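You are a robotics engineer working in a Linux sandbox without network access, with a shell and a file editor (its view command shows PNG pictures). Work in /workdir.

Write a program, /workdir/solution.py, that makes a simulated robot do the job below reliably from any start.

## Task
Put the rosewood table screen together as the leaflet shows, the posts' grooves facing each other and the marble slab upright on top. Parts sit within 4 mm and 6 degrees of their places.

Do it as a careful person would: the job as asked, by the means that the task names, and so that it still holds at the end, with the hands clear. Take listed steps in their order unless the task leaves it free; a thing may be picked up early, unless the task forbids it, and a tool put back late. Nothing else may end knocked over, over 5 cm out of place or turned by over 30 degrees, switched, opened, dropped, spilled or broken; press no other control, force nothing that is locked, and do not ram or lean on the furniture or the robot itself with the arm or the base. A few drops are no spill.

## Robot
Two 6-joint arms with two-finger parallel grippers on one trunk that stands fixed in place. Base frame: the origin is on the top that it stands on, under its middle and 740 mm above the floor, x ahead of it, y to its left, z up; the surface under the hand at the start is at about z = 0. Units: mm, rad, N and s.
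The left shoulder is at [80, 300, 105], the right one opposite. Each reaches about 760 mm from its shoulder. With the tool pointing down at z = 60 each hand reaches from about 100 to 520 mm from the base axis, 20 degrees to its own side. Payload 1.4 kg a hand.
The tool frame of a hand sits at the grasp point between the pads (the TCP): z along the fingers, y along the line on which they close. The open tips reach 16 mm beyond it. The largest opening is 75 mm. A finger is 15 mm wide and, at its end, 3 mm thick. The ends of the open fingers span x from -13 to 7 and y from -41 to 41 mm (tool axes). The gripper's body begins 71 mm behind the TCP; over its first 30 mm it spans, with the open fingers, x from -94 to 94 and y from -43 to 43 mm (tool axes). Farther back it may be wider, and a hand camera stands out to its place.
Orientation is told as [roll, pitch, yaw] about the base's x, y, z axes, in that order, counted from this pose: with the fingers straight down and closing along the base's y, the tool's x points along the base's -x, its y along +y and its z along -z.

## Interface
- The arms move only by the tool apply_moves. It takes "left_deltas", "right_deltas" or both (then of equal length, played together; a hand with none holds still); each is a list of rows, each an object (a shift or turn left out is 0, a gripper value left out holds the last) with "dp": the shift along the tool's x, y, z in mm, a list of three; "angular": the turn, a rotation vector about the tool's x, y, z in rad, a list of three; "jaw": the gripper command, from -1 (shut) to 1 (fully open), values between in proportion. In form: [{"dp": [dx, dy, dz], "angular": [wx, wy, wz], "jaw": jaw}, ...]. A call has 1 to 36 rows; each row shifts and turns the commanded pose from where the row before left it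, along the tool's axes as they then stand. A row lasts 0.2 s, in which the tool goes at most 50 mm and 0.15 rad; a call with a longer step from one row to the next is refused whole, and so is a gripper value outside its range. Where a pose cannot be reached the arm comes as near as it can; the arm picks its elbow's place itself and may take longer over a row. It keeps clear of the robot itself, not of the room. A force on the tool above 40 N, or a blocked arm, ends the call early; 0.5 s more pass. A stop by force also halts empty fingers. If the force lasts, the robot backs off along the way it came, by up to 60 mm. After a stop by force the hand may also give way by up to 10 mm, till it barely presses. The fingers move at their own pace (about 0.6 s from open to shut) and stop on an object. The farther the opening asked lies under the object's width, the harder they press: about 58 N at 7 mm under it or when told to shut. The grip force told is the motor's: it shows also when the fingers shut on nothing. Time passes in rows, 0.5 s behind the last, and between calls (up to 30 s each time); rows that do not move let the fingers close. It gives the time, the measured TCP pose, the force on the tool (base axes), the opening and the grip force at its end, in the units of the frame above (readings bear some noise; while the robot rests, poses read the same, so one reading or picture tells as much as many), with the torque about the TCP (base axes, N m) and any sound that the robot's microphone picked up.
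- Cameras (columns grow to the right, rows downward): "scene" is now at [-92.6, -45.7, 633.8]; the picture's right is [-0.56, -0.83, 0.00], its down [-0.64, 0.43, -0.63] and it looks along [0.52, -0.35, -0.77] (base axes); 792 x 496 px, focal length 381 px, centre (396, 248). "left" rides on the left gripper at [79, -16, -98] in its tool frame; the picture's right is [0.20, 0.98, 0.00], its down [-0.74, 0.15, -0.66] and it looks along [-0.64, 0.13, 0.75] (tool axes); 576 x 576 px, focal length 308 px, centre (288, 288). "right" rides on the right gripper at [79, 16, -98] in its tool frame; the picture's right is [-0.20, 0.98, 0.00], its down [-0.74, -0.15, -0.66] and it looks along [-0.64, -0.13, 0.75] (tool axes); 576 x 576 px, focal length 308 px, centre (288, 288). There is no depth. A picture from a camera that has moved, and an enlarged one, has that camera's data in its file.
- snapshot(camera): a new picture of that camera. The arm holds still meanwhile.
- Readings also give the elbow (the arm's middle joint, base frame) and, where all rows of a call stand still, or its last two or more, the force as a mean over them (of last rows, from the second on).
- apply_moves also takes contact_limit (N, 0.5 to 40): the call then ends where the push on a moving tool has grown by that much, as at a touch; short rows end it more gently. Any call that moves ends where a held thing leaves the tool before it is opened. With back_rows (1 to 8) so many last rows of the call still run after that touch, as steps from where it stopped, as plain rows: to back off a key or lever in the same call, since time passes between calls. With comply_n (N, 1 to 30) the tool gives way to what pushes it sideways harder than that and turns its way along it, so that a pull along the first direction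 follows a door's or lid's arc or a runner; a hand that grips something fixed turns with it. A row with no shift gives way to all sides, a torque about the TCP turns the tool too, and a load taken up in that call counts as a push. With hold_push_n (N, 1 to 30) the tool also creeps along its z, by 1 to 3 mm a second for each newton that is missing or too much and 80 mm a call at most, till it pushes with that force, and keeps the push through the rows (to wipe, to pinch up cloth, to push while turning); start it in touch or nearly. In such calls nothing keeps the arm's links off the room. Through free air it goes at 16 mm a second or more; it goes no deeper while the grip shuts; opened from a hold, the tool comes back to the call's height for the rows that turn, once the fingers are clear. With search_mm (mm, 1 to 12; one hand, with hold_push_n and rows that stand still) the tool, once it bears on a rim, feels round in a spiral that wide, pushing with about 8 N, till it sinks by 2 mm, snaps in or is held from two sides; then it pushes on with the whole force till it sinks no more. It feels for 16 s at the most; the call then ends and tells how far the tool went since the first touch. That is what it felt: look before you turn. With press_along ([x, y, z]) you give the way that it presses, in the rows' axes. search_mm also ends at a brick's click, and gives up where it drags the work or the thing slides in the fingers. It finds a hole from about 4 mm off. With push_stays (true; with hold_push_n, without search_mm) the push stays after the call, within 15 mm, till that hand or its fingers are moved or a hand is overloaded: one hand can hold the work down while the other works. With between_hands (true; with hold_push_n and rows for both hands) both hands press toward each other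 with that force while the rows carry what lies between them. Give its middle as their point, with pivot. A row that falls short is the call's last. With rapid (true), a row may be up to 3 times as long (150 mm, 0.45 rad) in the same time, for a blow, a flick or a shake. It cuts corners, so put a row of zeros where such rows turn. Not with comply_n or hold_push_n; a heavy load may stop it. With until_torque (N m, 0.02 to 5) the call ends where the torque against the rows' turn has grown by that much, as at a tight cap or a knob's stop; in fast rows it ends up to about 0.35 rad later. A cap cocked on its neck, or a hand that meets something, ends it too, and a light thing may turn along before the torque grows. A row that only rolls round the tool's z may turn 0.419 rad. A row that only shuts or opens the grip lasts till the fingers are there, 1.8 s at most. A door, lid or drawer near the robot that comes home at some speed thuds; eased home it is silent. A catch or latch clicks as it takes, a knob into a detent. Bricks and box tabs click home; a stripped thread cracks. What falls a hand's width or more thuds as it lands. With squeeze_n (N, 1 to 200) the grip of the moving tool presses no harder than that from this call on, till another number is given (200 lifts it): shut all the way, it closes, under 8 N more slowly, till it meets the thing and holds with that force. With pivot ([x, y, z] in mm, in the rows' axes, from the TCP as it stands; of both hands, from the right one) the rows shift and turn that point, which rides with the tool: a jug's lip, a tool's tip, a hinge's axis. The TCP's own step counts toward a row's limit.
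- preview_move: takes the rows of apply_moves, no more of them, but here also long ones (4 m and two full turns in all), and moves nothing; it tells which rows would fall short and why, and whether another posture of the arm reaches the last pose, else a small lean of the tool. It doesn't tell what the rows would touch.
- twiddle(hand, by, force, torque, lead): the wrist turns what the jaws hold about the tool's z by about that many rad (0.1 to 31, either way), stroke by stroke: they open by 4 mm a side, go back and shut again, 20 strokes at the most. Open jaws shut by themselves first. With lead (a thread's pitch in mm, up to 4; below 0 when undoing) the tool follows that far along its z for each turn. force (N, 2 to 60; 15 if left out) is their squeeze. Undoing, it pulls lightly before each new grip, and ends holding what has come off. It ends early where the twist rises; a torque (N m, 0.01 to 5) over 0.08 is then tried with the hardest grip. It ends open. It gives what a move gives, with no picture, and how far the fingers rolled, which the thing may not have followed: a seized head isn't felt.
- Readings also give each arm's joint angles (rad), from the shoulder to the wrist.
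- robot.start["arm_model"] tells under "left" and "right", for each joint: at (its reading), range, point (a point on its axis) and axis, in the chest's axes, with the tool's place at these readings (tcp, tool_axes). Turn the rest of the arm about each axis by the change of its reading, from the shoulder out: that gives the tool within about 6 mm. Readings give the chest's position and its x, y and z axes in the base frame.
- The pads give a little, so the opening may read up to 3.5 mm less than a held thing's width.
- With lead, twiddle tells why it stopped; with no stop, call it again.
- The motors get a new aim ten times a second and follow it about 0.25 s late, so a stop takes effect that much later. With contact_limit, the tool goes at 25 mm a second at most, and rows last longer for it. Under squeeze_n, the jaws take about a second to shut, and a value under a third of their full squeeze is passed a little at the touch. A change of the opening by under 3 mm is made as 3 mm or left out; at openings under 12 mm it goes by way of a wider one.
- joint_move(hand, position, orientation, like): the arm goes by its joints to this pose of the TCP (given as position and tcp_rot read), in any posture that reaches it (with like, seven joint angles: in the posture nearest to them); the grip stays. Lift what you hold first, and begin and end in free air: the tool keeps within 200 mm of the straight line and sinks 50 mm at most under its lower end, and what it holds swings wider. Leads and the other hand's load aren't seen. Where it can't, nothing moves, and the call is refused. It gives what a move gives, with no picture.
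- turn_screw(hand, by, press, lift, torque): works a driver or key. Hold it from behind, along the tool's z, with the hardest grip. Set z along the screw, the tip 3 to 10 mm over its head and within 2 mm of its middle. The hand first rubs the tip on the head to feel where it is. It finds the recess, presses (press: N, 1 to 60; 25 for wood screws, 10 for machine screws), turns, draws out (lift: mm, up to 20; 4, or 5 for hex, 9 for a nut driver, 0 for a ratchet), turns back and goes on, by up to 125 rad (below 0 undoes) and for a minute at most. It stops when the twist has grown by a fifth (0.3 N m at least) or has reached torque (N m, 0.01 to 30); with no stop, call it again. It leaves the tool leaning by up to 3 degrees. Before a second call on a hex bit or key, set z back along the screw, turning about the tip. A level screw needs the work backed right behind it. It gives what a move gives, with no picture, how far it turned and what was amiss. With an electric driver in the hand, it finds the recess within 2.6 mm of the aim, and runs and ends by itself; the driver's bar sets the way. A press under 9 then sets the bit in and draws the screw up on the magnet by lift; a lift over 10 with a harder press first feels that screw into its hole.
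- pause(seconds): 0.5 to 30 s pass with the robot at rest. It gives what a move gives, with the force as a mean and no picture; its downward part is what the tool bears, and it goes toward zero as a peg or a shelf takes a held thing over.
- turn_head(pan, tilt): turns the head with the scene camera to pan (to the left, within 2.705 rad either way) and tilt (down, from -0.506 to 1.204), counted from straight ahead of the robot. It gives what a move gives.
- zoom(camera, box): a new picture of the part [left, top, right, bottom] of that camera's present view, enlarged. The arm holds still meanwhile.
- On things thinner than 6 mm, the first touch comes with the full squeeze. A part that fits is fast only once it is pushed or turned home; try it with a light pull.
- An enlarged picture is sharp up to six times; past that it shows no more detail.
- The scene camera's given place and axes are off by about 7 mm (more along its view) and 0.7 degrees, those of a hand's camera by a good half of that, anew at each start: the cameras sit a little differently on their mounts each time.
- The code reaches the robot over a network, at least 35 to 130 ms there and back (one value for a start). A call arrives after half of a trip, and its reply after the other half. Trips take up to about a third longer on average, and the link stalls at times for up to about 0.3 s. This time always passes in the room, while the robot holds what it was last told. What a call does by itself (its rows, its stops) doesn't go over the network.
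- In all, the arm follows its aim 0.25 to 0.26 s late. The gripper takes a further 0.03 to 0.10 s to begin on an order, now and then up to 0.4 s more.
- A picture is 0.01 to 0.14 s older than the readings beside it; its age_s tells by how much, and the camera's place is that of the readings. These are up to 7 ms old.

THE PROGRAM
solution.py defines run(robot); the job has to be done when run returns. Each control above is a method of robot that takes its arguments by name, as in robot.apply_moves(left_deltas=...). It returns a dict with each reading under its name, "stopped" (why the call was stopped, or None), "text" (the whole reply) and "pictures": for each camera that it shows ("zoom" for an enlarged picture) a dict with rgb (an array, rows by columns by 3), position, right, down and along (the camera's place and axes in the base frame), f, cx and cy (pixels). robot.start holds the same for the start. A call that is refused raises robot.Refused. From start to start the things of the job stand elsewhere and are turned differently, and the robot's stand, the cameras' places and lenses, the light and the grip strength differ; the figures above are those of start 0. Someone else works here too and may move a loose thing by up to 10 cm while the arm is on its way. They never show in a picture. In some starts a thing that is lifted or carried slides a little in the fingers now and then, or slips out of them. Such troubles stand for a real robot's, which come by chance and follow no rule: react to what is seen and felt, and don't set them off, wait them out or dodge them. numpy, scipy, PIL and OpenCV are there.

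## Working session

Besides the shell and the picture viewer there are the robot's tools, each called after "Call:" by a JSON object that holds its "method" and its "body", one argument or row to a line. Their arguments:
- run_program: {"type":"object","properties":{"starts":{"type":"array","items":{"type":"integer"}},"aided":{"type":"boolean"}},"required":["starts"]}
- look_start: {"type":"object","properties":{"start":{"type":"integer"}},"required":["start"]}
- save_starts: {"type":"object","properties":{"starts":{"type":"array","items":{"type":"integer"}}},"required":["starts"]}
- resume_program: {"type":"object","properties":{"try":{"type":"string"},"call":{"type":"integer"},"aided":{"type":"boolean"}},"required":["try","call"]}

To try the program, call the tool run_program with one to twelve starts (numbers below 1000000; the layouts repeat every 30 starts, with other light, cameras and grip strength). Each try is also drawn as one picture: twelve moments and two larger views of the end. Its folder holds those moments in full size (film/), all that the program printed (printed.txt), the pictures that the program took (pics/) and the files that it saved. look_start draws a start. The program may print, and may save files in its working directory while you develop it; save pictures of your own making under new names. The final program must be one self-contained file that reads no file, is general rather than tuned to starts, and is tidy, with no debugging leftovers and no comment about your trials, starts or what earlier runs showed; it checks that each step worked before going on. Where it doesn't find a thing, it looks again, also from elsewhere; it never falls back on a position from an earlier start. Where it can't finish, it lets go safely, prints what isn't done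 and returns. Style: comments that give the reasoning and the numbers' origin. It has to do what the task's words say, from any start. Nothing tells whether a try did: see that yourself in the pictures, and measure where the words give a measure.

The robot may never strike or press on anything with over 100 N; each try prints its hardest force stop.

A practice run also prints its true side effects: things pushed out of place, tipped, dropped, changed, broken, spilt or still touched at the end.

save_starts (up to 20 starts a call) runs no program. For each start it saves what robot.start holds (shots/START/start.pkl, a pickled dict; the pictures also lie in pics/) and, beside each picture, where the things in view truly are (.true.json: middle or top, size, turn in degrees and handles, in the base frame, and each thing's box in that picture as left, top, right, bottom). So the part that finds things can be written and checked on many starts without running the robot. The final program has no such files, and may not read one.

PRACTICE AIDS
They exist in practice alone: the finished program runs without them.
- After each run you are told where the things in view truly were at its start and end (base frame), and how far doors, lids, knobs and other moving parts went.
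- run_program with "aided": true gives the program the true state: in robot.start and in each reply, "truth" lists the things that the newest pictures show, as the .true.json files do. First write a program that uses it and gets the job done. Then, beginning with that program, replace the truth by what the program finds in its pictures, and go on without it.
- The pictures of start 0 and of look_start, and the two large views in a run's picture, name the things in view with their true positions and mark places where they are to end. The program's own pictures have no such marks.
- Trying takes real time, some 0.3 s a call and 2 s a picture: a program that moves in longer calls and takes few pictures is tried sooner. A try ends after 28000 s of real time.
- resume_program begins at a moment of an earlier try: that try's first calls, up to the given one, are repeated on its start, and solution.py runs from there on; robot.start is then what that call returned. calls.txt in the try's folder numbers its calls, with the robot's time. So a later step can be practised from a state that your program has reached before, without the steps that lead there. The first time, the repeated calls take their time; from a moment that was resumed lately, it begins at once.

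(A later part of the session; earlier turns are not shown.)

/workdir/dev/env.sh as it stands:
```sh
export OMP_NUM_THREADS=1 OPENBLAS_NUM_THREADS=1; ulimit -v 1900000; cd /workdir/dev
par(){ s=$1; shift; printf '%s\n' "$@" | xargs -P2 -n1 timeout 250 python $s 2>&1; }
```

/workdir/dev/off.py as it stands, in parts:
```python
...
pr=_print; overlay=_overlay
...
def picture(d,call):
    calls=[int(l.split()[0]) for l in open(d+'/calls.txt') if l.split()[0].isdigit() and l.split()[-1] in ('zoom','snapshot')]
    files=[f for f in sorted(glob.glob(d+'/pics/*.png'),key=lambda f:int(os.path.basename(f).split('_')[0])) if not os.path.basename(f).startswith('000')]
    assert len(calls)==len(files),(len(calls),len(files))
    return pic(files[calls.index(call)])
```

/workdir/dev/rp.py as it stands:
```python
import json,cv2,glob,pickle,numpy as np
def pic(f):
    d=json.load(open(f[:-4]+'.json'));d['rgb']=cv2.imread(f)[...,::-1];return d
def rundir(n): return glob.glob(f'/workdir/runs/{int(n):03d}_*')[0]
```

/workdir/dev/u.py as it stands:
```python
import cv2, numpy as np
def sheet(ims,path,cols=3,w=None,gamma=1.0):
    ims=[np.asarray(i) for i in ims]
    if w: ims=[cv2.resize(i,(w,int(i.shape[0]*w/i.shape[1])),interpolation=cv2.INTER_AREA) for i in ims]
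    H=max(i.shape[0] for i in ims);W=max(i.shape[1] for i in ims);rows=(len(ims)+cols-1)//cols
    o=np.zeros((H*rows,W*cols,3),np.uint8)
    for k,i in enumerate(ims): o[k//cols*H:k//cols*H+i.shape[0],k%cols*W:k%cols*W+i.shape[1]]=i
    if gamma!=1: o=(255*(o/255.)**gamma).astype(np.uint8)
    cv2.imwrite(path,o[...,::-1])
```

```bash
cd /workdir/dev; . ./env.sh; cat dbg.py; cat lg; cat ../runs/023_start12/printed.txt | head -50; ls ../runs/023_start12 | head -40
```

```text
# ======================= development appendix =======================
import pickle as _pk, time as _tm, traceback as _tb, base64 as _b64, zlib as _zl, sys as _sys
np.set_printoptions(precision=1, suppress=True, linewidth=220)
_LOG = open('log.txt', 'w'); _S = dict(calls=0, n=0, t0=_tm.time(), truth=None, t=0, pics=0)
OPT = dict(overlay=True, maxsteps=99)
def L(*a): print(f"[{_S['calls']}]", *a, file=_LOG, flush=True)
_print = print
def P(*a): _print(*a, flush=True); L('##', *a)
def print(*a, **k): _print(*a, **k) if k else P(f"c{_S['calls']}", *a)
def tw(T): return untwist(T) * [1, 1, 1, 1 / DEG, 1 / DEG, 1 / DEG]
class _Robot:
    def __init__(s, r): s.r = r; s.start = r.start; s.Refused = r.Refused
    def __getattr__(s, n):
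        f = getattr(s.r, n)
        def g(**k):
            _S['calls'] += 1; r = f(**k); _S['t'] = r.get('t', _S['t'])
            if n in ('zoom', 'snapshot'): _S['pics'] += 1
            if r.get('truth'): _S['truth'] = r['truth']
            if r.get('stopped'): L('## STOP', n, r['stopped'])
            _S['last'] = r if 'right_ft_force' in r else _S.get('last')
            for key in r:
                if 'sound' in key and r[key]: P('SOUND', r[key])
            return r
        return g
def _overlay(view, members, pose, others, text, size=400):
    edges, _ = visible_edges(view, members, pose, others)
    px = view.project(apply(pose, edges.points)); im = (255 * (view.rgb / 255) ** 0.7).astype(np.uint8)
    if len(px): lo = px.min(0) - 25; hi = px.max(0) + 25; c = (lo + hi) / 2; h = max(hi - lo) / 2
    else: c = view.size / 2; h = max(view.size) / 2
    s = size / (2 * h); M = np.array([[s, 0, size / 2 - s * c[0]], [0, s, size / 2 - s * c[1]]])
    im = cv2.warpAffine(im, M, (size, size), flags=cv2.INTER_CUBIC)
    for p, w in zip(px, edges.weights):
        q = M @ [*p, 1]; cv2.circle(im, (int(round(q[0])), int(round(q[1]))), 0, (0, 255, 0) if w == 1 else (0, 255, 255), 1)
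    cv2.putText(im, text, (3, 12), 0, 0.42, (255, 255, 0), 1)
    return im
_OV = []
def _wrap(cls, name):
    def deco(f):
        o = getattr(cls, name); setattr(cls, name, lambda s, *a, **k: f(o, s, *a, **k))
    return deco
@_wrap(Eyes, 'fit')
def _(o, s, view, name, *a, **k):
    f = o(s, view, name, *a, **k); _S.setdefault('fits', []).append((name, f, s.belief.relative(view.camera, name)[0], s.model(view, name))); return f
def _report(view, res):
    fits = _S.pop('fits', []); good = [x for x in fits if x[1]]
    if not good: return
    name, f, exp, (mem, oth) = max(good, key=lambda x: x[1].support - (0.06 if res != 'id' and x is not fits[0] else 0))
    txt = f"{len(_OV)} c{_S['calls']} {view.camera[0]} {name} {res} " + '/'.join(f'{x[1].support:.2f}' for x in good) + f' sh{f.shown:.2f}'
    L('  fit', txt, 'f', round(view.focal), tw(inverse(exp) @ f.pose))
    _OV.append(cv2.imencode('.jpg', _overlay(view, mem, f.pose, oth, txt)[..., ::-1], [1, 90])[1])
@_wrap(Eyes, 'recognise')
def _(o, s, view, name, *a, **k):
    _S.pop('fits', None); r = o(s, view, name, *a, **k); _report(view, r); return r
@_wrap(Eyes, 'credit')
def _(o, s, view, name, fit):
    r = o(s, view, name, fit); L(f'    credit {name} support {fit.support:.2f} match {(r - fit.support) / 0.4 + 0.7:.2f} size {fit.size:.0f}'); return r
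@_wrap(Eyes, 'view')
def _(o, s, *a, **k):
    _S['view'] = o(s, *a, **k); return _S['view']
@_wrap(Eyes, 'identify')
def _(o, s, *a, **k):
    _S.pop('fits', None); r = o(s, *a, **k); _report(_S['view'], 'id'); return r
_OBS = []
@_wrap(Belief, 'observe')
def _(o, s, observer, name, measured, information):
    if observer: _OBS.append(dict(call=_S['calls'], observer=observer, name=name, measured=measured, information=information, parent=s.parent[name], local=s.local[name], cam=s.local[observer],
                     head=s.local.get('head'), joints=dict(s.joints), lag=dict(s.lag), load=dict(s.load)))
    return o(s, observer, name, measured, information)
@_wrap(Arm, 'learn')
def _(o, s, goal, *a):
    L('    learn miss', s.miss(goal), 'lead', s.lead * 1000); return o(s, goal, *a)
@_wrap(Job, 'rub')
def _(o, s, arm, hand, point, radius):
    m = arm.miss(hand, point); r = o(s, arm, hand, point, radius); L('## rub', np.abs(radius).max().round(1), m, '->', arm.miss(hand, point)); _S['seq'][-1] += '*'; return r
@_wrap(Arm, 'line')
def _(o, s, goals, *a, **k):
    r = o(s, goals, *a, **k); g = np.reshape(goals, (-1, 4, 4))[-1]
    L('   line to', g[:3, 3], 'miss', s.miss(g), 'F', np.array(_S['last'][s.side + '_ft_force']), 'w', round(s.opening(), 1)); return r
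@_wrap(Arm, 'settle')
def _(o, s, goal, back, tol, point=(0, 0, 0)):
    r = o(s, goal, back, tol, point); L('   settled', s.miss(goal, point), 'rot', tw(inverse(s.pose()) @ goal)[3:], 'F', np.array(_S['last'][s.side + '_ft_force'])); return r
@_wrap(Arm, 'swing')
def _(o, s, q):
    r = o(s, q); q = q[-1]; L('   swing', s.side, q.round(2).tolist(), 'err mrad', (q - s.joints()) * 1000); return r
@_wrap(Arm, 'set_opening')
def _(o, s, w):
    r = o(s, w); L('   jaw', w, '->', s.opening()); return r
def _desc(m):
    h = m.goal @ m.grasp.pose
    return f"{m.name}:{m.side[0]} -> {m.seat or (m.goal[:2, 3].round().tolist(), round(np.degrees(np.arctan2(m.goal[1, 0], m.goal[0, 0]))))} tilt {np.degrees(np.arccos(min(1,-h[2, 2]))):.0f} drop {m.drop}"
@_wrap(Planner, 'next_move')
def _(o, s, *a, **k):
    t = _tm.time(); m = o(s, *a, **k)
    L(f"## c{_S['calls']} {_tm.time() - _S['t0']:.0f}s plan({_tm.time() - t:.0f}s)", m and _desc(m)); m and L('ways', m.ways); _S.setdefault('seq', []).append(m and m.name[0] + m.name[-1] + m.side[0] + ('' if m.seat else '>')); return m
@_wrap(Job, 'take_stock')
def _(o, s):
    if s.troubles > OPT.get('maxtroubles', 4): raise SystemError('max troubles')
    L('## take stock'); return o(s)
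@_wrap(Job, 'way_down')
def _(o, s, name, spot):
    r = o(s, name, spot)
    if spot.parent == 'stand' and kind_of(name) in BARS: L('   tops', *[(s.belief.local[p] @ [4, 0, 125, 1])[:2] for p in s.posts()])
    return r
@_wrap(Eyes, 'has_risen')
def _(o, s, name):
    _S.pop('fits', None); r = o(s, name); _report(_S['view'], f'risen{r}'); return r
@_wrap(Job, 'step')
def _(o, s):
    _S['n'] += 1
    if _S['n'] > OPT['maxsteps'] or s.troubles > OPT.get('maxtroubles', 4): raise SystemError('max steps')
    _save(s, f"state_{_S['calls']}.pkl")
    for n, T in s.belief.scene().items(): L('  at', n, (T @ [*shape_of(n).centre, 1])[:3], 'rel', tw(s.belief.local[n]))
    return o(s)
class _Pk(_pk.Pickler):
    def persistent_id(s, o):
        if isinstance(o, _Robot): return 'robot'
        if isinstance(o, np.ndarray) and o.ndim == 3 and o.size > 300000: return 'img'
        if isinstance(o, type) and o.__name__ in globals() and globals()[o.__name__] is o and o.__module__ == Job.__module__: return 'cls' + o.__name__
def _dump(o):
    if isinstance(o, _Robot): return ('@robot',)
    if isinstance(o, Belief) and _S.get('inb'): return ('@belief',)
    if type(o).__name__ in ('Job', 'Belief', 'Arm', 'Eyes', 'View', 'Room'):
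        return ('@obj', type(o).__name__, {k: [] if k == 'failed' else _dump(v) for k, v in vars(o).items() if k not in ('rgb', 'channels', 'robot', 'belief', 'arms', 'nominal')})
    if isinstance(o, dict): return {k: _dump(v) if k != 'failed' else [] for k, v in o.items()}
    return o
def _load(o):
    if isinstance(o, tuple) and o and isinstance(o[0], str) and o[0] == '@obj':
        x = object.__new__(globals()[o[1]]); x.__dict__.update({k: _load(v) for k, v in o[2].items()}); return x
    if isinstance(o, dict): return {k: _load(v) for k, v in o.items()}
    return o
def _save(job, path):
    try: _pk.dump(dict(job=_dump(job), belief=_dump(job.belief), arms=_dump(job.arms), calls=_S['calls']), open(path, 'wb'))
    except Exception as e: P('save failed', repr(e))
def _restore(d, robot, job=None):
    d = _load(d); j = d['job']
    if job is not None: job.__dict__.update(vars(j)); j = job
    j.belief = d['belief']; j.arms = d['arms']; _S['calls'] = d['calls']
    for x in (j.eyes, *j.arms.values()): x.robot = robot; x.belief = j.belief
    j.eyes.arms = j.arms; j.robot = robot; j.room.belief = j.belief
    for k, a in j.arms.items():
        a.nominal = NOMINAL[k]
        if not hasattr(a, 'goal'): a.goal = a.nominal.joints(a.aim); a.heading = np.zeros(6); a.lead = np.zeros(6)
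        if np.isscalar(j.belief.load[k]): j.belief.load[k] = NO_LOAD
    return j
STATE = None
_run = run
def run(robot):
    R = _Robot(robot)
    globals().update({k: v for k, v in OPT.items() if k.isupper()})
    if STATE:
        d = _pk.loads(_zl.decompress(_b64.b64decode(STATE)))
        Job.__init__ = lambda s, r: _restore(d, r, s) and None
        Job.wake = lambda s: None
        if not OPT.get('stock'):
            _w, _t = Job.withdraw, Job.take_stock
            def _once(s): Job.withdraw, Job.take_stock = _w, _t
            Job.withdraw = lambda s: None; Job.take_stock = _once
    try: _run(R)
    except Exception as e: P('EXC', repr(e)); L(_tb.format_exc()); isinstance(e, (Trouble, SystemError)) or print(''.join(_tb.format_tb(e.__traceback__)[-2:])[-400:])
    _pk.dump(_OV, open('ov.pkl', 'wb')); _pk.dump(_OBS, open('obs.pkl', 'wb'))
    P(*_S.get('seq', [])); P(f"end calls {_S['calls']} pics {_S['pics']} real {_tm.time() - _S['t0']:.0f}s sim {_S['t']:.0f}s")
#!/bin/bash
# lg RUN_START FROM TO [extra grep -v]
f=$(ls -d /workdir/runs/0*$1/log.txt | head -1)
grep -v -E "swing|\]   at |ways|learn miss${4:+|$4}" $f | awk -F'[][]' -v a=$2 -v b=$3 '$2+0>=a && $2+0<=b' | cut -c1-160 | sed -E 's/ +/ /g; s/\[ /[/g'
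c114 Trouble: the post2 is not where it was.
c119 Trouble: the post2 is not where it was.
c134 Trouble: the post2 had to be put back.
c153 Trouble: the post2 is not where it was.
c257 The post2 does not go home.
c279 Trouble: a pose is out of reach of the right arm.
c428 The bracket4 does not go home.
c525 The panel does not go home.
c531 Trouble: the panel is not where it was.
c554 Trouble: the panel had to be put back.
EXC SystemError('max troubles')
sdr> sdr> p2r p2r p1r* p2r******** p2r* b3r b2r* b4r******* b1r** plr*******
end calls 558 pics 172 real 1092s sim 974s
calls.txt
film
film.png
log.txt
obs.pkl
ov.pkl
pics
printed.txt
solution.py
state_146.pkl
state_187.pkl
state_218.pkl
state_289.pkl
state_324.pkl
state_357.pkl
state_393.pkl
state_450.pkl
state_485.pkl
state_50.pkl
state_69.pkl
state_95.pkl
```

```bash
cd /workdir/dev; . ./env.sh; cat so.py off.py c2.py
```

```text
import pickle,sys,glob,cv2
from u import sheet
d=glob.glob(f"/workdir/runs/0*{sys.argv[1]}")[0];O=pickle.load(open(d+'/ov.pkl','rb'));idx=[]
for a in sys.argv[2:]:
    idx+=list(range(len(O)))[slice(*[int(x) if x else None for x in a.split(':')])] if ':' in a else [int(a)]
sheet([cv2.imdecode(O[i],1)[...,::-1] for i in idx],'/tmp/a.png',cols=4 if len(idx)>6 else 3)
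import os,pickle,glob,json
os.chdir('/tmp')
exec(open('/workdir/dev/core.py').read()+open('/workdir/dev/dbg.py').read())
os.chdir('/workdir/dev')
from rp import pic
pr=_print; overlay=_overlay
from u import sheet
def state(run,c):
    d=glob.glob(f'/workdir/runs/0*{run}')[0]
    return d,_restore(pickle.load(open(f'{d}/state_{c}.pkl','rb')),None)
def show(idx=None,cols=4): sheet([cv2.imdecode(o,1)[...,::-1] for o in (_OV if idx is None else [_OV[i] for i in idx])],'/tmp/a.png',cols=cols)
def picture(d,call):
    calls=[int(l.split()[0]) for l in open(d+'/calls.txt') if l.split()[0].isdigit() and l.split()[-1] in ('zoom','snapshot')]
    files=[f for f in sorted(glob.glob(d+'/pics/*.png'),key=lambda f:int(os.path.basename(f).split('_')[0])) if not os.path.basename(f).startswith('000')]
    assert len(calls)==len(files),(len(calls),len(files))
    return pic(files[calls.index(call)])
from off import *
d=glob.glob('/workdir/runs/023_start36')[0];O=pickle.load(open(d+'/obs.pkl','rb'))
ims=[]
def hands(side,cam,w): return [(b,inverse(cam)@p,1.0) for b,p in hand_bodies(side,w)[:3]]
for o in O:
    if o['name']=='post2' and o['observer']=='right camera' and o['call'] in (90,111,113,121):
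        v=View("r",picture(d,o["call"]));M=o['measured'];mem=[(SHAPES['post'],np.eye(4))]
        oth=hands('right',o['cam'],19 if o['parent'] else 36)
        best=[]
        for a in (-12,-6,0,6,12):
            F=fit_model(v,mem,M@turn(Z,a*DEG),spread(2,3),oth);best.append(F)
        F=max(best,key=lambda F:F.support)
        pr(o['call'],[round(b.support,2) for b in best],tw(inverse(M)@F.pose),'in tool',tw(o['cam']@F.pose), 'cam',tw(o['cam']))
        ims.append(overlay(v,mem,F.pose,oth,str(o['call'])))
sheet(ims,'/tmp/a.png',cols=4)
```

View /workdir/runs/023_start12/film.png

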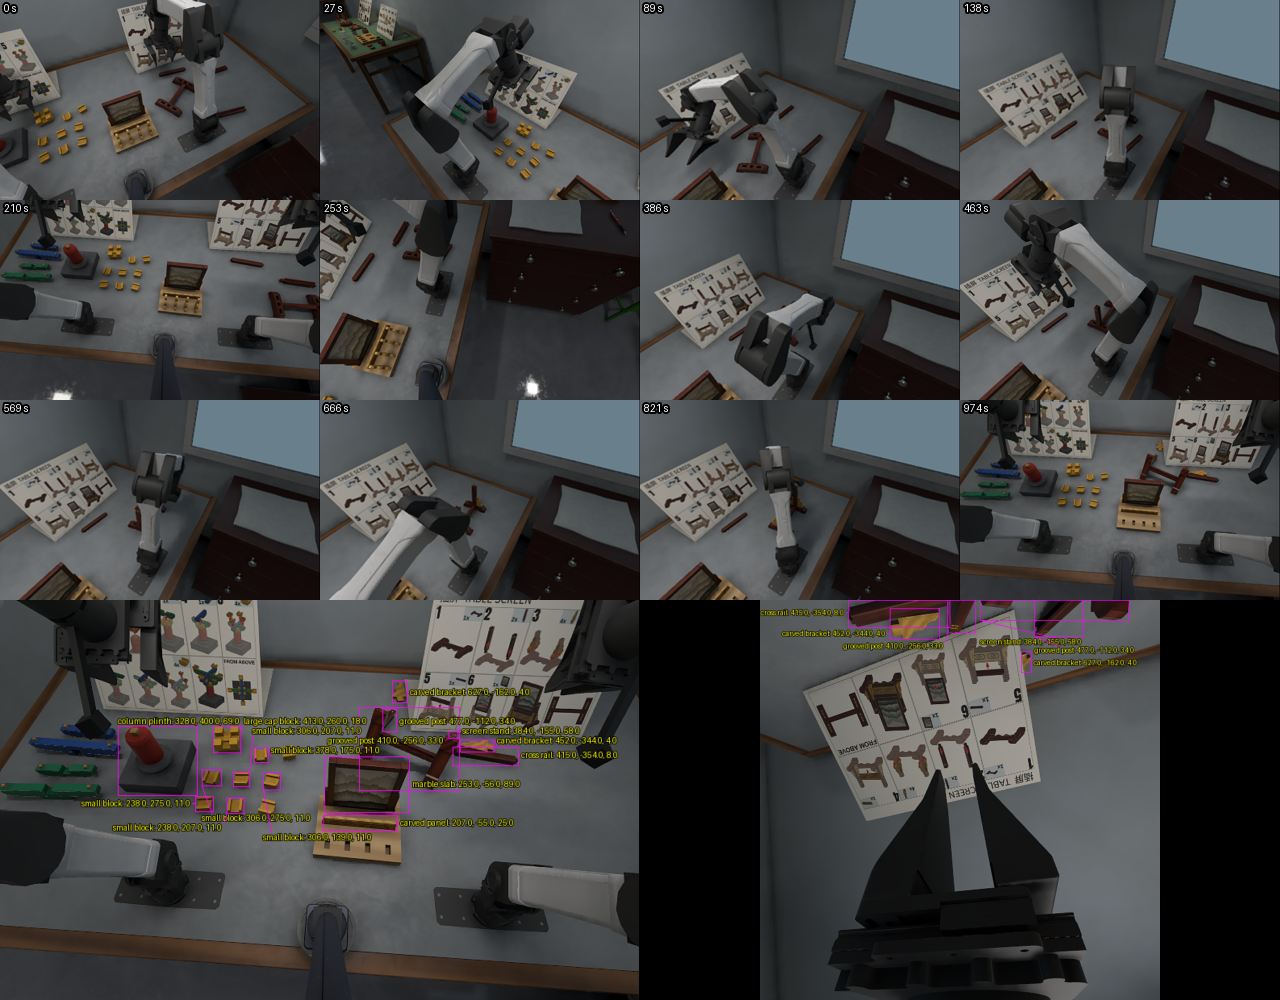

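```bash
cd /workdir/dev; . ./env.sh; ./lg 23_start12 393 535 "credit"
```

```text
[393] fit 141 c393 r stand True 0.51/0.51 sh0.43 f 380 [0.5 -0.2 0.3 -0.1 -0. -0.5]
[393] fit 142 c393 r bracket2 True 0.71/0.72 sh0.34 f 380 [-0. 0.1 -0.3 0.5 -0.6 -0.3]
[393] ## c393 686s plan(0s) bracket4:r -> bracket3 tilt 10 drop 0
[394] jaw 20 -> 20.2
[400] fit 143 c400 r holder True 0.55/0.54 sh0.55 f 308 [0.6 0. 0.7 0. -0.1 -0.1]
[400] fit 144 c400 r bracket4 True 0.56/0.56 sh0.70 f 308 [-0.2 0. 0. -0.1 0. -0. ]
[401] line to [164.8 6.6 90.1] miss [1.1 -1.2 0.2] F [-1. 1.3 1.5] w 20.2
[402] fit 145 c402 r holder True 0.54/0.54 sh0.48 f 308 [0.3 -0.3 0.1 -0. -0. -0.1]
[402] fit 146 c402 r bracket4 True 0.42/0.52 sh0.73 f 308 [-0.2 -0.4 5.2 0.7 1.9 1.1]
[403] line to [166.3 5.6 85. ] miss [0.2 0.4 0.6] F [0.6 1. 1.3] w 20.2
[403] settled [0.2 0.4 0.6] rot [0.1 0. 0.1] F [0.6 1. 1.3]
[404] line to [166.3 5.6 73. ] miss [-0.1 -0.5 -0.5] F [-0.2 1.7 1.5] w 20.2
[405] jaw 0.0 -> 7.0
[406] line to [167.1 5.9 93.6] miss [0.8 0.4 1.6] F [-0.4 0. 0. ] w 7.0
[407] line to [167.1 5.9 109.6] miss [-0.1 1.1 1.5] F [-0.7 -1.8 -1.8] w 7.0
[408] fit 147 c408 r bracket4 True 0.79/0.74 sh0.68 f 906 [-0.2 -0.2 -0.5 0.2 -0.9 -1.9]
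[412] fit 148 c412 r bracket4 True 0.64/0.73 sh0.47 f 507 [-1.6 -0.1 -5.5 0.3 0.1 3.6]
[412] fit 149 c412 r stand True 0.52/0.52 sh0.55 f 507 [0.6 0.5 -0.2 0.1 -0. -0.1]
[413] line to [223.1 -434.8 109.4] miss [-0.7 -0.3 -0.1] F [2.2 -0.4 0.4] w 7.0
[414] fit 150 c414 r stand True 0.51/0.51 sh0.58 f 412 [-0.4 -0.4 -0.1 -0.1 0.1 0. ]
[415] line to [219. -435. 103.3] miss [-1.4 0.9 0.5] F [0.1 -0.1 0.8] w 7.0
[416] line to [219. -435. 103.3] miss [-0.6 0. 0.5] F [0.8 0.3 1. ] w 7.0
[416] settled [-0.6 -0.2 0.5] rot [0.2 0. 0.2] F [0.8 0.3 1. ]
[417] fit 151 c417 s stand None 0.59/0.61 sh0.04 f 1349 [0. -0.6 -0.4 -0. -0. 0.4]
[418] fit 152 c418 r stand True 0.50/0.50 sh0.58 f 387 [0.1 0.7 -0.1 0.1 -0. 0.5]
[419] line to [218.1 -435. 103.3] miss [-0.2 -0.4 -0.2] F [0.9 -0.3 1.7] w 7.0
[419] settled [-0.6 -0.4 -0.2] rot [-0.1 0.3 0.1] F [0.9 -0.3 1.7]
[420] line to [218.1 -435. 89.8] miss [-0.6 0.3 -2.4] F [-1.3 0.4 2.2] w 7.0
[421] line to [218.1 -435. 78.8] miss [-0.8 0.3 -6.2] F [1.3 0.9 4.9] w 7.0
[422] line to [218.1 -435. 85. ] miss [-1.2 -1.5 0.8] F [-2.1 1.3 2.7] w 7.0
[422] ## rub 2.1 [-1.1 0.1 -6.2] -> [-1.4 -1.3 -5.4]
[423] line to [218.1 -435. 84.2] miss [-0.8 -1.6 0.1] F [-1.3 2.3 3.1] w 7.0
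[423] ## rub 2.9 [-1.4 -1.3 -5.4] -> [-1.3 -1.7 -5.4]
[424] line to [218.1 -435. 84.2] miss [-1.7 -1.4 -0.3] F [-0.2 0.3 2.8] w 7.0
[424] ## rub 3.9 [-1.3 -1.7 -5.4] -> [-2. -1.5 -5.8]
[425] line to [218.1 -435. 84.6] miss [-1.5 -1.4 0.1] F [0.5 0.8 3.3] w 7.0
[425] ## rub 3.9 [-2. -1.5 -5.8] -> [-1.7 -2. -5.7]
[426] line to [218.1 -435. 84.5] miss [-0.9 -1.7 0.1] F [-1.2 1.8 3.1] w 7.0
[426] ## rub 5.2 [-1.7 -2. -5.7] -> [-1.2 -2.5 -5.6]
[428] line to [218.1 -435. 84.4] miss [-0.5 -1.9 0.3] F [-1.3 1.4 3.4] w 7.0
[428] ## rub 6.5 [-1.2 -2.5 -5.6] -> [-0.8 -2.3 -5.3]
[428] ## c428 The bracket4 does not go home.
[429] line to [218.6 -433.1 106.3] miss [2.1 -0.9 1.5] F [0.2 -0.5 -0.8] w 7.0
[430] fit 153 c430 s stand risenFalse 0.46/0.57 sh0.04 f 1529 [0.7 1.2 -2.3 -0.6 0.5 -0.3]
[431] line to [236.3 -431.6 132.9] miss [2. 0.1 1.4] F [-2.1 0.1 -1. ] w 7.0
[432] fit 154 c432 r bracket4 True 0.79/0.80 sh0.51 f 1192 [-0.1 0. -0.7 0.2 -0.1 0.8]
[435] fit 155 c435 r bracket4 True 0.73/0.77 sh0.59 f 499 [-0.1 0. -0.3 0.1 -0. 0.4]
[435] fit 156 c435 r stand True 0.51/0.51 sh0.59 f 499 [3. 3.6 0.3 0.3 -0.3 -0.1]
[436] line to [220.9 -433.7 109.9] miss [-0.7 -0.7 -0.2] F [2. -0.1 1.2] w 7.0
[437] fit 157 c437 r stand True 0.48/0.50 sh0.58 f 414 [-0.4 0.8 0.4 -0.1 0.1 -0.1]
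[438] line to [216.3 -434. 103.9] miss [-0.8 1.5 0.7] F [1.1 -0.1 0.2] w 7.0
[439] line to [216.3 -434. 103.9] miss [-0.7 -0.3 -0.6] F [-0.3 0.5 -0.1] w 7.0
[439] settled [-0.5 -0.2 -0.5] rot [-0.1 -0.1 0.1] F [-0.3 0.5 -0.1]
[440] fit 158 c440 s stand None 0.56/0.57 sh0.04 f 1358 [1.1 1.3 -0.5 0. -0.1 0.2]
[441] fit 159 c441 r stand True 0.48/0.49 sh0.59 f 392 [1.1 0.7 -0. 0. -0. 0.6]
[442] line to [215. -433. 103.9] miss [-0.8 -0.5 -0.5] F [0.4 0.3 0.8] w 7.0
[442] settled [-0.8 -0.5 -0.5] rot [-0. 0. -0.1] F [0.4 0.3 0.8]
[443] line to [215. -433. 90.4] miss [-1.8 -0. -3.9] F [2.4 -0.8 6.3] w 7.0
[444] line to [215. -433. 94.3] miss [-3.1 -0.5 3.3] F [-0.6 1.1 -0.8] w 7.0
[444] ## rub 2.1 [-1.9 -0. -3.9] -> [-3.6 -0.8 -0.7]
[445] line to [215. -433. 79.4] miss [-2.1 -0.4 -4.5] F [3.1 0.7 6.4] w 7.0
[446] line to [217.1 -432.6 83.9] miss [-0.5 -0.4 -0.4] F [-2. 0.9 -0.7] w 7.0
[447] jaw 20 -> 19.8
[448] line to [228.2 -431.7 100.5] miss [3. -0.9 0.6] F [-4. 1. -2.5] w 19.8
[449] line to [248.1 -430. 130.4] miss [3.4 -1.2 0.7] F [-3.7 0.9 -2.2] w 19.8
[450] fit 160 c450 r stand True 0.47/0.56 sh0.54 f 503 [2. 2.5 -0.3 0.1 -0.2 -1.3]
[450] fit 161 c450 r bracket4 True 0.76/0.77 sh0.37 f 503 [-0.2 0. 0.9 -0.1 -0.6 0.1]
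[450] ## c450 853s plan(0s) bracket1:r -> bracket4 tilt 10 drop 0
[451] jaw 20 -> 19.8
[455] fit 162 c455 r holder True 0.60/0.60 sh0.52 f 498 [-0.4 0.6 0.2 0.1 0. -0. ]
[455] fit 163 c455 r bracket1 True 0.49/0.53 sh0.69 f 498 [-0.2 0.5 -0. 0.5 -0.9 -0.4]
[456] line to [159.4 -113.3 90.1] miss [0.1 0.1 -0.4] F [0.2 -1. 1.8] w 19.8
[457] fit 164 c457 r holder True 0.57/0.45 sh0.48 f 487 [-0.1 0.5 0. -0. 0. 0.2]
[457] fit 165 c457 r bracket1 True 0.55/0.59 sh0.77 f 487 [-0.1 -0.1 0.1 -0.3 -0. -0.3]
[458] line to [159.5 -113. 80.1] miss [-0.1 -0. -0.3] F [-0.2 -0.2 1.7] w 19.8
[458] settled [-0.1 -0. -0.3] rot [-0.3 0.1 -0.1] F [-0.2 -0.2 1.7]
[459] line to [159.5 -113. 68.1] miss [0.1 -0.1 -0.4] F [0. -0.7 1.1] w 19.8
[460] jaw 0.0 -> 7.0
[461] line to [158.5 -113.4 93.3] miss [1. 0.8 2.5] F [0. 0.5 -1.7] w 7.0
[462] line to [158.5 -113.4 109.3] miss [0.5 0.8 1.9] F [0.2 0. -2.3] w 7.0
[463] fit 166 c463 r bracket1 True 0.78/0.79 sh0.60 f 902 [0.3 -0. 4.7 0.4 1.6 -1.7]
[467] fit 167 c467 r bracket1 True 0.63/0.62 sh0.61 f 308 [0. -0.1 0.1 -0.1 -0. 0. ]
[467] fit 168 c467 r stand True 0.51/0.51 sh0.29 f 308 [0.7 1.7 0.5 0.1 -0.1 -0.2]
[468] line to [234.8 -587. 99.4] miss [-1.1 -1.1 0.7] F [0.9 -1.4 -0.3] w 7.0
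[469] fit 169 c469 r stand True 0.51/0.53 sh0.39 f 372 [-0.2 0.3 0.4 -0. 0.1 0.1]
[470] line to [230.6 -587.2 93.4] miss [0.3 1.3 -0.3] F [1.2 -0.1 1.6] w 7.0
[471] line to [230.6 -587.2 93.4] miss [1.8 -0.1 2.8] F [-2.6 2.3 -0.1] w 7.0
[472] line to [230.6 -587.2 93.4] miss [-2.7 -0. -0.4] F [0.6 -0.1 1.5] w 7.0
[473] line to [230.6 -587.2 93.4] miss [-1.8 -0.6 -0. ] F [0.7 -0.6 1. ] w 7.0
[473] settled [-1.7 -0.6 0. ] rot [-0.1 -0.2 0.3] F [0.7 -0.6 1. ]
[474] fit 170 c474 s stand True 0.51/0.51 sh0.16 f 1353 [-0.1 -0.4 -0.8 0. -0. -0.1]
[475] fit 171 c475 r stand True 0.55/0.56 sh0.39 f 367 [0.4 -0.3 -0. -0.1 0. 0. ]
[476] line to [230.7 -586.9 93.3] miss [-0.5 -0.6 -0.6] F [-0.7 -0.5 -0.3] w 7.0
[476] settled [-0.7 -0.2 -0.7] rot [-0.5 0.1 0.2] F [-0.7 -0.5 -0.3]
[477] line to [230.7 -586.9 79.8] miss [0.8 0.7 -0.8] F [0. 0.3 0.4] w 7.0
[478] line to [230.7 -586.9 68.8] miss [0.3 0.7 -5.3] F [2.6 -0.6 5.3] w 7.0
[479] line to [230.7 -586.9 74.1] miss [0.2 0.2 -0.1] F [-2.1 3.7 0.6] w 7.0
[479] ## rub 2.1 [0.2 1.1 -5.3] -> [-0.3 0.3 -5.4]
[480] line to [230.7 -586.9 74.1] miss [0.3 0.3 0.4] F [-2.5 2.8 1.2] w 7.0
[480] ## rub 2.9 [-0.3 0.3 -5.4] -> [-0.1 0.1 -4.9]
[481] line to [230.4 -587.2 73.7] miss [0.6 -0.3 -0.6] F [0. 1.4 0.2] w 7.0
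[482] jaw 20 -> 20.2
[483] line to [248.2 -585.7 82.6] miss [1.9 -0.3 1.1] F [-2.5 2.5 -0.6] w 20.2
[484] line to [273.2 -583.7 95.2] miss [1.6 -0.7 0.4] F [-3.7 3. -0.3] w 20.2
[485] fit 172 c485 r stand True 0.56/0.56 sh0.27 f 308 [0. 0.3 0.2 0.1 0. 0.3]
[485] fit 173 c485 r bracket1 True 0.64/0.64 sh0.78 f 308 [-0.1 -0. 0.1 0.1 -0.4 0. ]
[485] ## c485 924s plan(0s) panel:r -> panel tilt 22 drop 8
[486] jaw 20 -> 20.2
[490] fit 174 c490 r holder True 0.63/0.63 sh0.49 f 364 [0.4 -0.2 -0.3 -0. -0. -0.2]
[490] fit 175 c490 r panel True 0.58/0.59 sh0.68 f 364 [-0.6 0.1 -0.2 -0. 0.6 -0.1]
[491] line to [203.3 -76.8 66.2] miss [1.2 0.3 0.2] F [0.2 0.1 1.8] w 20.2
[492] fit 176 c492 r holder True 0.61/0.60 sh0.51 f 308 [0.6 -0.1 0.4 0. -0. 0.1]
[492] fit 177 c492 r panel True 0.62/0.62 sh0.65 f 308 [-0.2 0. -0. 0.2 -0.3 0. ]
[493] line to [203.7 -77.5 56. ] miss [-0.2 0.4 -0.6] F [0. -0.2 1.4] w 20.2
[493] settled [-0.2 0.4 -0.6] rot [0.1 -0.1 0.1] F [0. -0.2 1.4]
[494] line to [203.7 -77.5 44. ] miss [-0.1 0.3 0.3] F [-1.2 0.2 1.7] w 20.2
[495] jaw 0.0 -> 7.0
[496] line to [197.8 -77.6 71.5] miss [0.2 1.4 2.5] F [0.7 0.4 -3.2] w 7.0
[497] line to [182.9 -61.5 104.9] miss [-0.4 0.4 1.3] F [-0.5 -2.3 -0.7] w 7.0
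[498] fit 178 c498 r panel True 0.69/0.68 sh0.38 f 477 [1.5 -0.4 1.4 -0.4 -0.4 -0.2]
[503] fit 179 c503 r post1 True 0.69/0.72 sh0.45 f 481 [0.2 1.2 -0.2 0.1 -0. -1.6]
[503] fit 180 c503 r post2 True 0.81/0.80 sh0.58 f 481 [0.2 0.1 -0.2 0.1 0.2 0. ]
[503] fit 181 c503 r panel True 0.63/0.68 sh0.38 f 481 [-0. 0.2 -0. 0.1 0. 0.1]
[503] fit 182 c503 r stand True 0.52/0.52 sh0.37 f 481 [-0.5 -0.4 0.2 -0.1 0.2 0.1]
[504] line to [196.9 -487.4 203.8] miss [0.9 -0.2 0.2] F [1.9 -0.8 1.1] w 7.0
[505] fit 183 c505 r post1 True 0.67/0.69 sh0.46 f 483 [0.1 0.3 -0.1 0. -0. -0.3]
[505] fit 184 c505 r post2 True 0.78/0.76 sh0.63 f 483 [0. 0.1 -0.2 -0. 0. -0. ]
[505] fit 185 c505 r panel True 0.63/0.68 sh0.38 f 483 [-0. 0.1 0.1 0. 0. 0.1]
[505] fit 186 c505 r stand True 0.54/0.54 sh0.38 f 483 [-0.1 -0.3 -0. -0.1 0. 0.1]
[505] tops [-74. -0.] [73.9 -0.1]
[506] line to [196.7 -487.3 200.8] miss [0.4 -0.7 -0.1] F [0.9 -1.5 1.6] w 7.0
[506] settled [0.4 -0.7 -0. ] rot [-0.1 0.1 -0.1] F [0.9 -1.5 1.6]
[508] fit 187 c508 r post1 True 0.66/0.70 sh0.45 f 483 [-0. -0.3 0. 0. 0. 0. ]
[508] fit 188 c508 r post2 True 0.76/0.76 sh0.44 f 483 [0.1 0. -0.2 0. 0. -0. ]
[508] fit 189 c508 r panel True 0.62/0.66 sh0.38 f 483 [-0. 0.1 0.1 0. -0. 0.1]
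[508] fit 190 c508 r stand True 0.54/0.53 sh0.36 f 483 [0. -0.1 -0. 0. 0. 0.1]
[508] tops [-74. -0.] [73.8 -0.1]
[509] line to [196.9 -487.3 200.8] miss [0.2 0.2 -0.2] F [0.7 -0.6 2.2] w 7.0
[509] settled [0. 0.3 -0.1] rot [-0.1 0.1 -0.2] F [0.7 -0.6 2.2]
[509] tops [-74. -0.] [73.8 -0.1]
[510] line to [196.9 -487.3 187.8] miss [0.5 0.1 0.5] F [1.1 -1.5 1.7] w 7.0
[511] line to [196.5 -482.7 178.8] miss [-0.3 -0. 0.3] F [0.5 -1.5 1.2] w 7.0
[512] line to [196.9 -487.2 171.8] miss [0.2 -0.5 1.1] F [0.3 -0.3 -0.8] w 7.0
[513] line to [197.1 -487.3 157.3] miss [0.7 -0.2 0.3] F [1.1 0.3 1.3] w 7.0
[514] line to [197.1 -487.3 142.8] miss [1. 0.2 0.1] F [1.3 0.1 -0.1] w 7.0
[515] line to [197.1 -487.3 128.3] miss [0.2 -0.4 0.3] F [2. -1.4 0.4] w 7.0
[516] line to [197.1 -487.3 113.8] miss [1.3 -0.4 0.4] F [1.7 -1.5 1.4] w 7.0
[517] line to [197.1 -487.3 99.3] miss [0.9 -0.4 -0.5] F [0.6 -0.1 1.5] w 7.0
[518] line to [197.1 -487.3 84.8] miss [0.5 -0.5 -3.1] F [0.5 1.2 4.2] w 7.0
[519] line to [197.1 -487.3 70.3] miss [0.4 -0.7 -8.7] F [-0.1 1.2 8.5] w 7.0
[520] line to [197.1 -487.3 79. ] miss [-0.7 -1.2 0. ] F [2.3 -1.3 2.7] w 7.0
[520] ## rub 3.1 [-0. -0.7 -8.7] -> [-0.6 -1.4 -8.5]
[521] line to [197.1 -487.3 78.9] miss [-0.5 -1.4 0.3] F [0.9 -1.3 1.7] w 7.0
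[521] ## rub 3.7 [-0.6 -1.4 -8.5] -> [-0.5 -1.6 -8.1]
[522] line to [197.1 -487.3 78.5] miss [-0.8 -1.3 0.2] F [1.7 -1.9 2.9] w 7.0
[522] ## rub 4.5 [-0.5 -1.6 -8.1] -> [-0.7 -1.5 -7.8]
[523] line to [197.1 -487.3 78.1] miss [-0.5 -1.3 0.4] F [2.4 -0.7 3.8] w 7.0
[523] ## rub 4.5 [-0.7 -1.5 -7.8] -> [-0.5 -1.5 -7.3]
[524] line to [197.1 -487.3 77.7] miss [-0.4 -1. -0. ] F [2.2 -0.9 2.7] w 7.0
[524] ## rub 5.5 [-0.5 -1.5 -7.3] -> [-0.5 -1.1 -7.3]
[525] line to [197.1 -487.3 77.6] miss [-0.7 -1.4 0.5] F [2.7 -0.7 3.5] w 7.0
[525] ## rub 6.5 [-0.5 -1.1 -7.3] -> [-0.7 -1.6 -6.6]
[525] ## c525 The panel does not go home.
[527] line to [197.7 -485.8 200.9] miss [1.6 -3. 8.7] F [-1.3 1. -4.8] w 7.0
[529] line to [197.7 -485.8 216.9] miss [0.6 -3.3 9. ] F [-1.6 1.3 -6.3] w 7.0
[530] fit 191 c530 r panel False 0.16/0.26 sh0.33 f 540 [9.6 0.3 3.3 1. 1.4 -0.7]
[531] ## c531 Trouble: the panel is not where it was.
[532] line to [197.6 -481.8 215.5] miss [0.7 -2.4 8.2] F [-0.5 0.4 -4.9] w 7.0
```

```bash
cd /workdir/dev; . ./env.sh; cat > c3.py <<'E'
from off import *
d=glob.glob('/workdir/runs/023_start12')[0]
ims=[]
for c in (508,528,530,531):
    try:
        p=picture(d,c); im=(255*(p['rgb']/255.)**0.6).astype(np.uint8); ims.append(cv2.resize(im,(int(im.shape[1]*576/im.shape[0]),576)))
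    except Exception as e: pr(c,e)
cv2.imwrite('/tmp/a.png',np.vstack([np.hstack(ims[:2]),np.hstack(ims[2:4])])[...,::-1] if len(ims)==4 and ims[0].shape[1]+ims[1].shape[1]==ims[2].shape[1]+ims[3].shape[1] else np.hstack(ims)[...,::-1])
E
python c3.py; sed -n 524,535p ../runs/023_start12/calls.txt
```

```text
524 910.1 s apply_moves
525 915.2 s apply_moves
526 923.1 s apply_moves
527 925.1 s apply_moves
528 925.2 s zoom
529 926.6 s apply_moves
530 926.7 s zoom
531 926.9 s zoom
532 927.8 s apply_moves
533 929.0 s apply_moves
534 934.9 s apply_moves
535 936.7 s apply_moves
```

View /tmp/a.png

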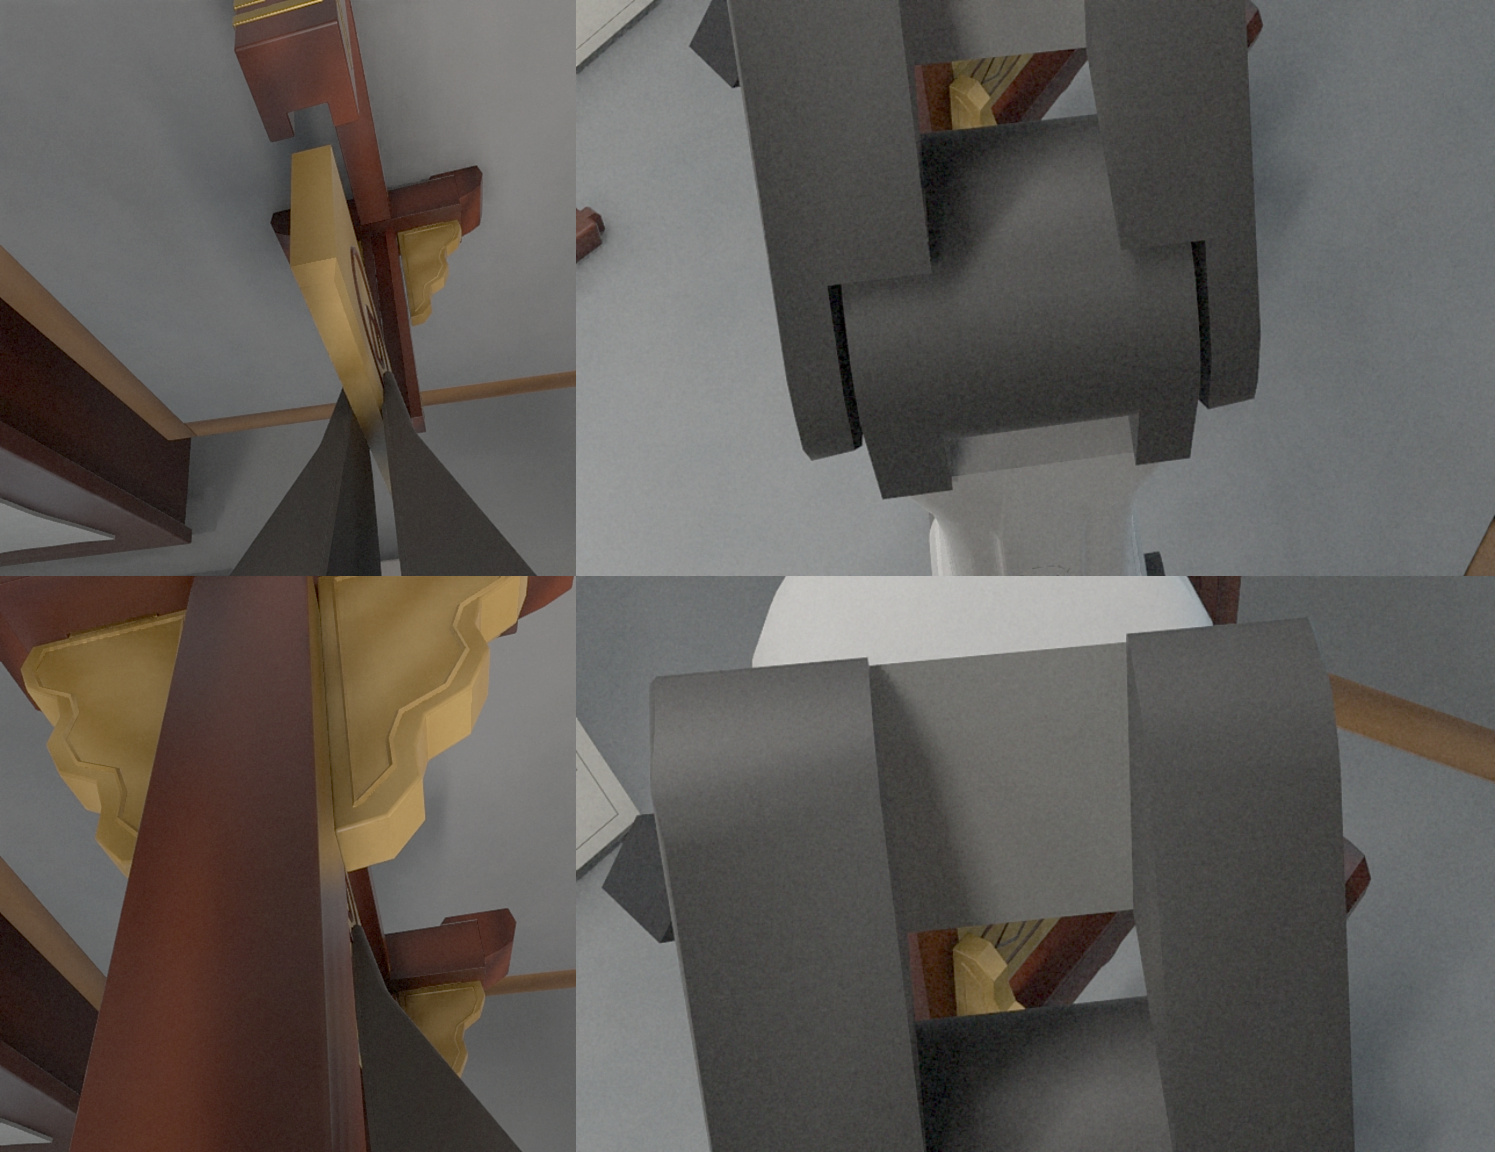

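```bash
cd /workdir/dev; . ./env.sh; cat ../src/c_body.py | sed -n 1,128p
```

```text
# ---------------------------------------------------------------------------------------------
# The robot's body.  Link lengths and joint ranges are those of robot.start["arm_model"]; the
# angles here are counted as yaw, shoulder, elbow, wrist pitch, wrist side and roll.
# ---------------------------------------------------------------------------------------------

SIDES = ('right', 'left')
WIDEST = 75.0
JOINT_LOW = np.array([-2.58, -1.536, 0.035, -1.536, -1.536, -2.059])
JOINT_HIGH = np.array([2.58, 2.059, 3.054, 1.536, 1.536, 2.059])
JOINT_AXES = (Z, Y, Y, Y, X, Z)
SHOULDER, UPPER_ARM, FOREARM, WRIST_DROP = (20.0, 105.0), 264.0, (245.0, 60.0), 74.0
WRIST_TO_TCP = np.array([44.0, 0, 166.25])
PARKED = np.array([0, -0.35, 1.4, 1.4, 0, 0])    # drawn in, with the hand 300 mm up
FINGERS_DOWN = turn(Y, np.pi)    # the tool's orientation at roll, pitch and yaw 0


class Linkage:
    """An arm's kinematics, given where its base stands and what its joint readings are off by.

    Joint readings `q` and poses may also be arrays of them.
    """

    def __init__(self, side, base, offsets=0.0):
        self.side, self.base, self.offsets = side, base, offsets

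    def links(self, q):
        """Poses of turret, upper arm, forearm, the three wrist links and the tool."""
        q = q + self.offsets
        turret = self.base @ turn(Z, q[..., 0])
        upper = turret @ shift(SHOULDER[0], 0, SHOULDER[1]) @ turn(Y, q[..., 1])
        fore = upper @ shift(z=UPPER_ARM) @ turn(Y, q[..., 2] - np.pi / 2)
        pitch = fore @ shift(FOREARM[0], 0, FOREARM[1]) @ turn(Y, q[..., 3] - np.pi / 2)
        sway = pitch @ shift(z=-WRIST_DROP) @ turn(X, q[..., 4])
        roll = sway @ turn(Z, q[..., 5])
        return turret, upper, fore, pitch, sway, roll, roll @ FINGERS_DOWN @ shift(*WRIST_TO_TCP)

    def tool(self, q):
        return self.links(q)[-1]

    def joints(self, pose):
        """Joint readings for a pose of the tool; NaN where it is too near or too far."""
        pose = inverse(self.base) @ pose
        rotation = pose[..., :3, :3]
        x, y, z = np.moveaxis(pose[..., :3, 3] - rotation @ WRIST_TO_TCP, -1, 0)
        yaw = np.arctan2(y, x)
        cos, sin = np.cos(yaw)[..., None], np.sin(yaw)[..., None]
        outward = cos * rotation[..., 0, :] + sin * rotation[..., 1, :]
        sideways = cos * rotation[..., 1, :] - sin * rotation[..., 0, :]
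        sway = np.arcsin(np.clip(sideways[..., 2], -1, 1))
        pitch = np.arctan2(-outward[..., 2], -rotation[..., 2, 2])
        roll = np.arctan2(-sideways[..., 0], sideways[..., 1])
        out = np.hypot(x, y) - SHOULDER[0] + WRIST_DROP * np.sin(pitch)
        up = z - SHOULDER[1] + WRIST_DROP * np.cos(pitch)
        fore, span = np.hypot(*FOREARM), np.hypot(out, up)
        # Nearly stretched, or with the wrist close to the turret's axis, the arm is hard to steer.
        span = np.where((span < 0.985 * (UPPER_ARM + fore)) & (np.hypot(x, y) > 110), span, np.nan)
        at_shoulder = np.clip((UPPER_ARM ** 2 + span ** 2 - fore ** 2) / (2 * UPPER_ARM * span), -1, 1)
        at_elbow = np.clip((UPPER_ARM ** 2 + fore ** 2 - span ** 2) / (2 * UPPER_ARM * fore), -1, 1)
        shoulder = np.arctan2(out, up) - np.arccos(at_shoulder)
        elbow = np.pi - np.arccos(at_elbow) + np.arctan2(FOREARM[1], FOREARM[0])
        return np.stack([yaw, shoulder, elbow, pitch + np.pi - shoulder - elbow, sway, roll], -1) - self.offsets

    def between(self, start, goal, step, angle=0.12):
        """Joints from start (left out) to goal, so close that the tool keeps to step and angle."""
        tools = self.tool(np.linspace(start, goal, 11))
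        gaps = np.array([gap(a, b) for a, b in zip(tools, tools[1:])])
        return np.linspace(start, goal, int(10 * (gaps / [step, angle]).max()) + 2)[1:]

    def bodies(self, q, opening):
        """The moving bodies with their poses in the base frame."""
        links = self.links(q)
        return ([(body, links[-1] @ pose) for body, pose in hand_bodies(self.side, opening)]
                + [(body, links[link]) for link, body in LINKS.items()])


NOMINAL = {'right': Linkage('right', shift(60, -300)), 'left': Linkage('left', shift(60, 300))}


def slack(q):
    """Angle to the nearest end of a joint's range; negative where the pose is out of reach."""
    return np.nan_to_num(np.minimum(q - JOINT_LOW, JOINT_HIGH - q).min(-1), nan=-1.0)


def leaning(azimuth, tilt, roll=0):
    """Tool whose fingers point down and, by the tilt, toward the azimuth (all in degrees).

    With roll 0 the camera is on the side opposite the azimuth: the low side, if tilt > 0.
    """
    return turn(Z, azimuth * DEG) @ turn(Y, -tilt * DEG) @ FINGERS_DOWN @ turn(Z, roll * DEG)


def finger_body(sign):
    """A finger in the tool frame, shut; from sections (z, x of the sloping back edge, thickness)."""
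    pieces = (((17, -13, 3), (-10, -40, 9), (-28, -58, 16)),
              ((-28, -58, 16), (-44, -80, 32), (-50, -95, 33), (-60, -95, 33)))
    return Body([np.vstack([box((back, 6), (0, sign * thick), [z]) for z, back, thick in sections])
                 for sections in pieces], 5)


def camera_body(y):
    stalk = np.vstack([box([-20], (-4, 4), (-121, -111)), box([84], (y - 5, y + 5), (-109, -99))])
    return Body([stalk, rod((85, -105), 14.5, Y, (y - 12, y + 12))], 6)


# Outlines of the hand and the links, measured in pictures and rounded outward.
FINGERS = {sign: finger_body(sign) for sign in (1, -1)}
PALM = Body([box((-95, 6), (-43, 43), (-75, -55)), box((-95, -70), (-14, 14), (-100, -75)),
             rod((-44, 0), 32, Z, (-190, -75))], 8)
CAMERAS = {'right': camera_body(17.5), 'left': camera_body(-17.5)}
TURRET = Body([rod((0, 0), 50, Z, (0, 140)), box((-32, 42), (-102, 102), (0, 8))], 30)
TRUNK = Body([rod((-5, 0), 58, Z, (0, 40)), rod((-15, 0), 45, Z, (0, 300))], 30)
LINKS = {1: Body([rod((0, 0), 38, Z, (-30, 230)), rod((0, UPPER_ARM), 44, Y, (-48, 48))], 25),
         2: Body([np.vstack([box((-25, 40), (-45, 45), (0, 80)), box([110], (-40, 40), (30, 90))]),
                  rod((0, FOREARM[1]), 34, X, (110, 280))], 25),
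         3: Body([box((-38, 38), (-40, 40), (-74, 36)), rod((0, -WRIST_DROP), 37, X, (-40, 88))], 20)}


def hand_bodies(side, opening):
    """The bodies of a hand with their poses in the tool frame."""
    return ([(finger, shift(y=sign * opening / 2)) for sign, finger in FINGERS.items()]
            + [(PALM, np.eye(4)), (CAMERAS[side], np.eye(4))])


@functools.lru_cache(None)
def hand_skin(side, opening):
    return np.vstack([apply(pose, body.skin) for body, pose in hand_bodies(side, opening)])
```

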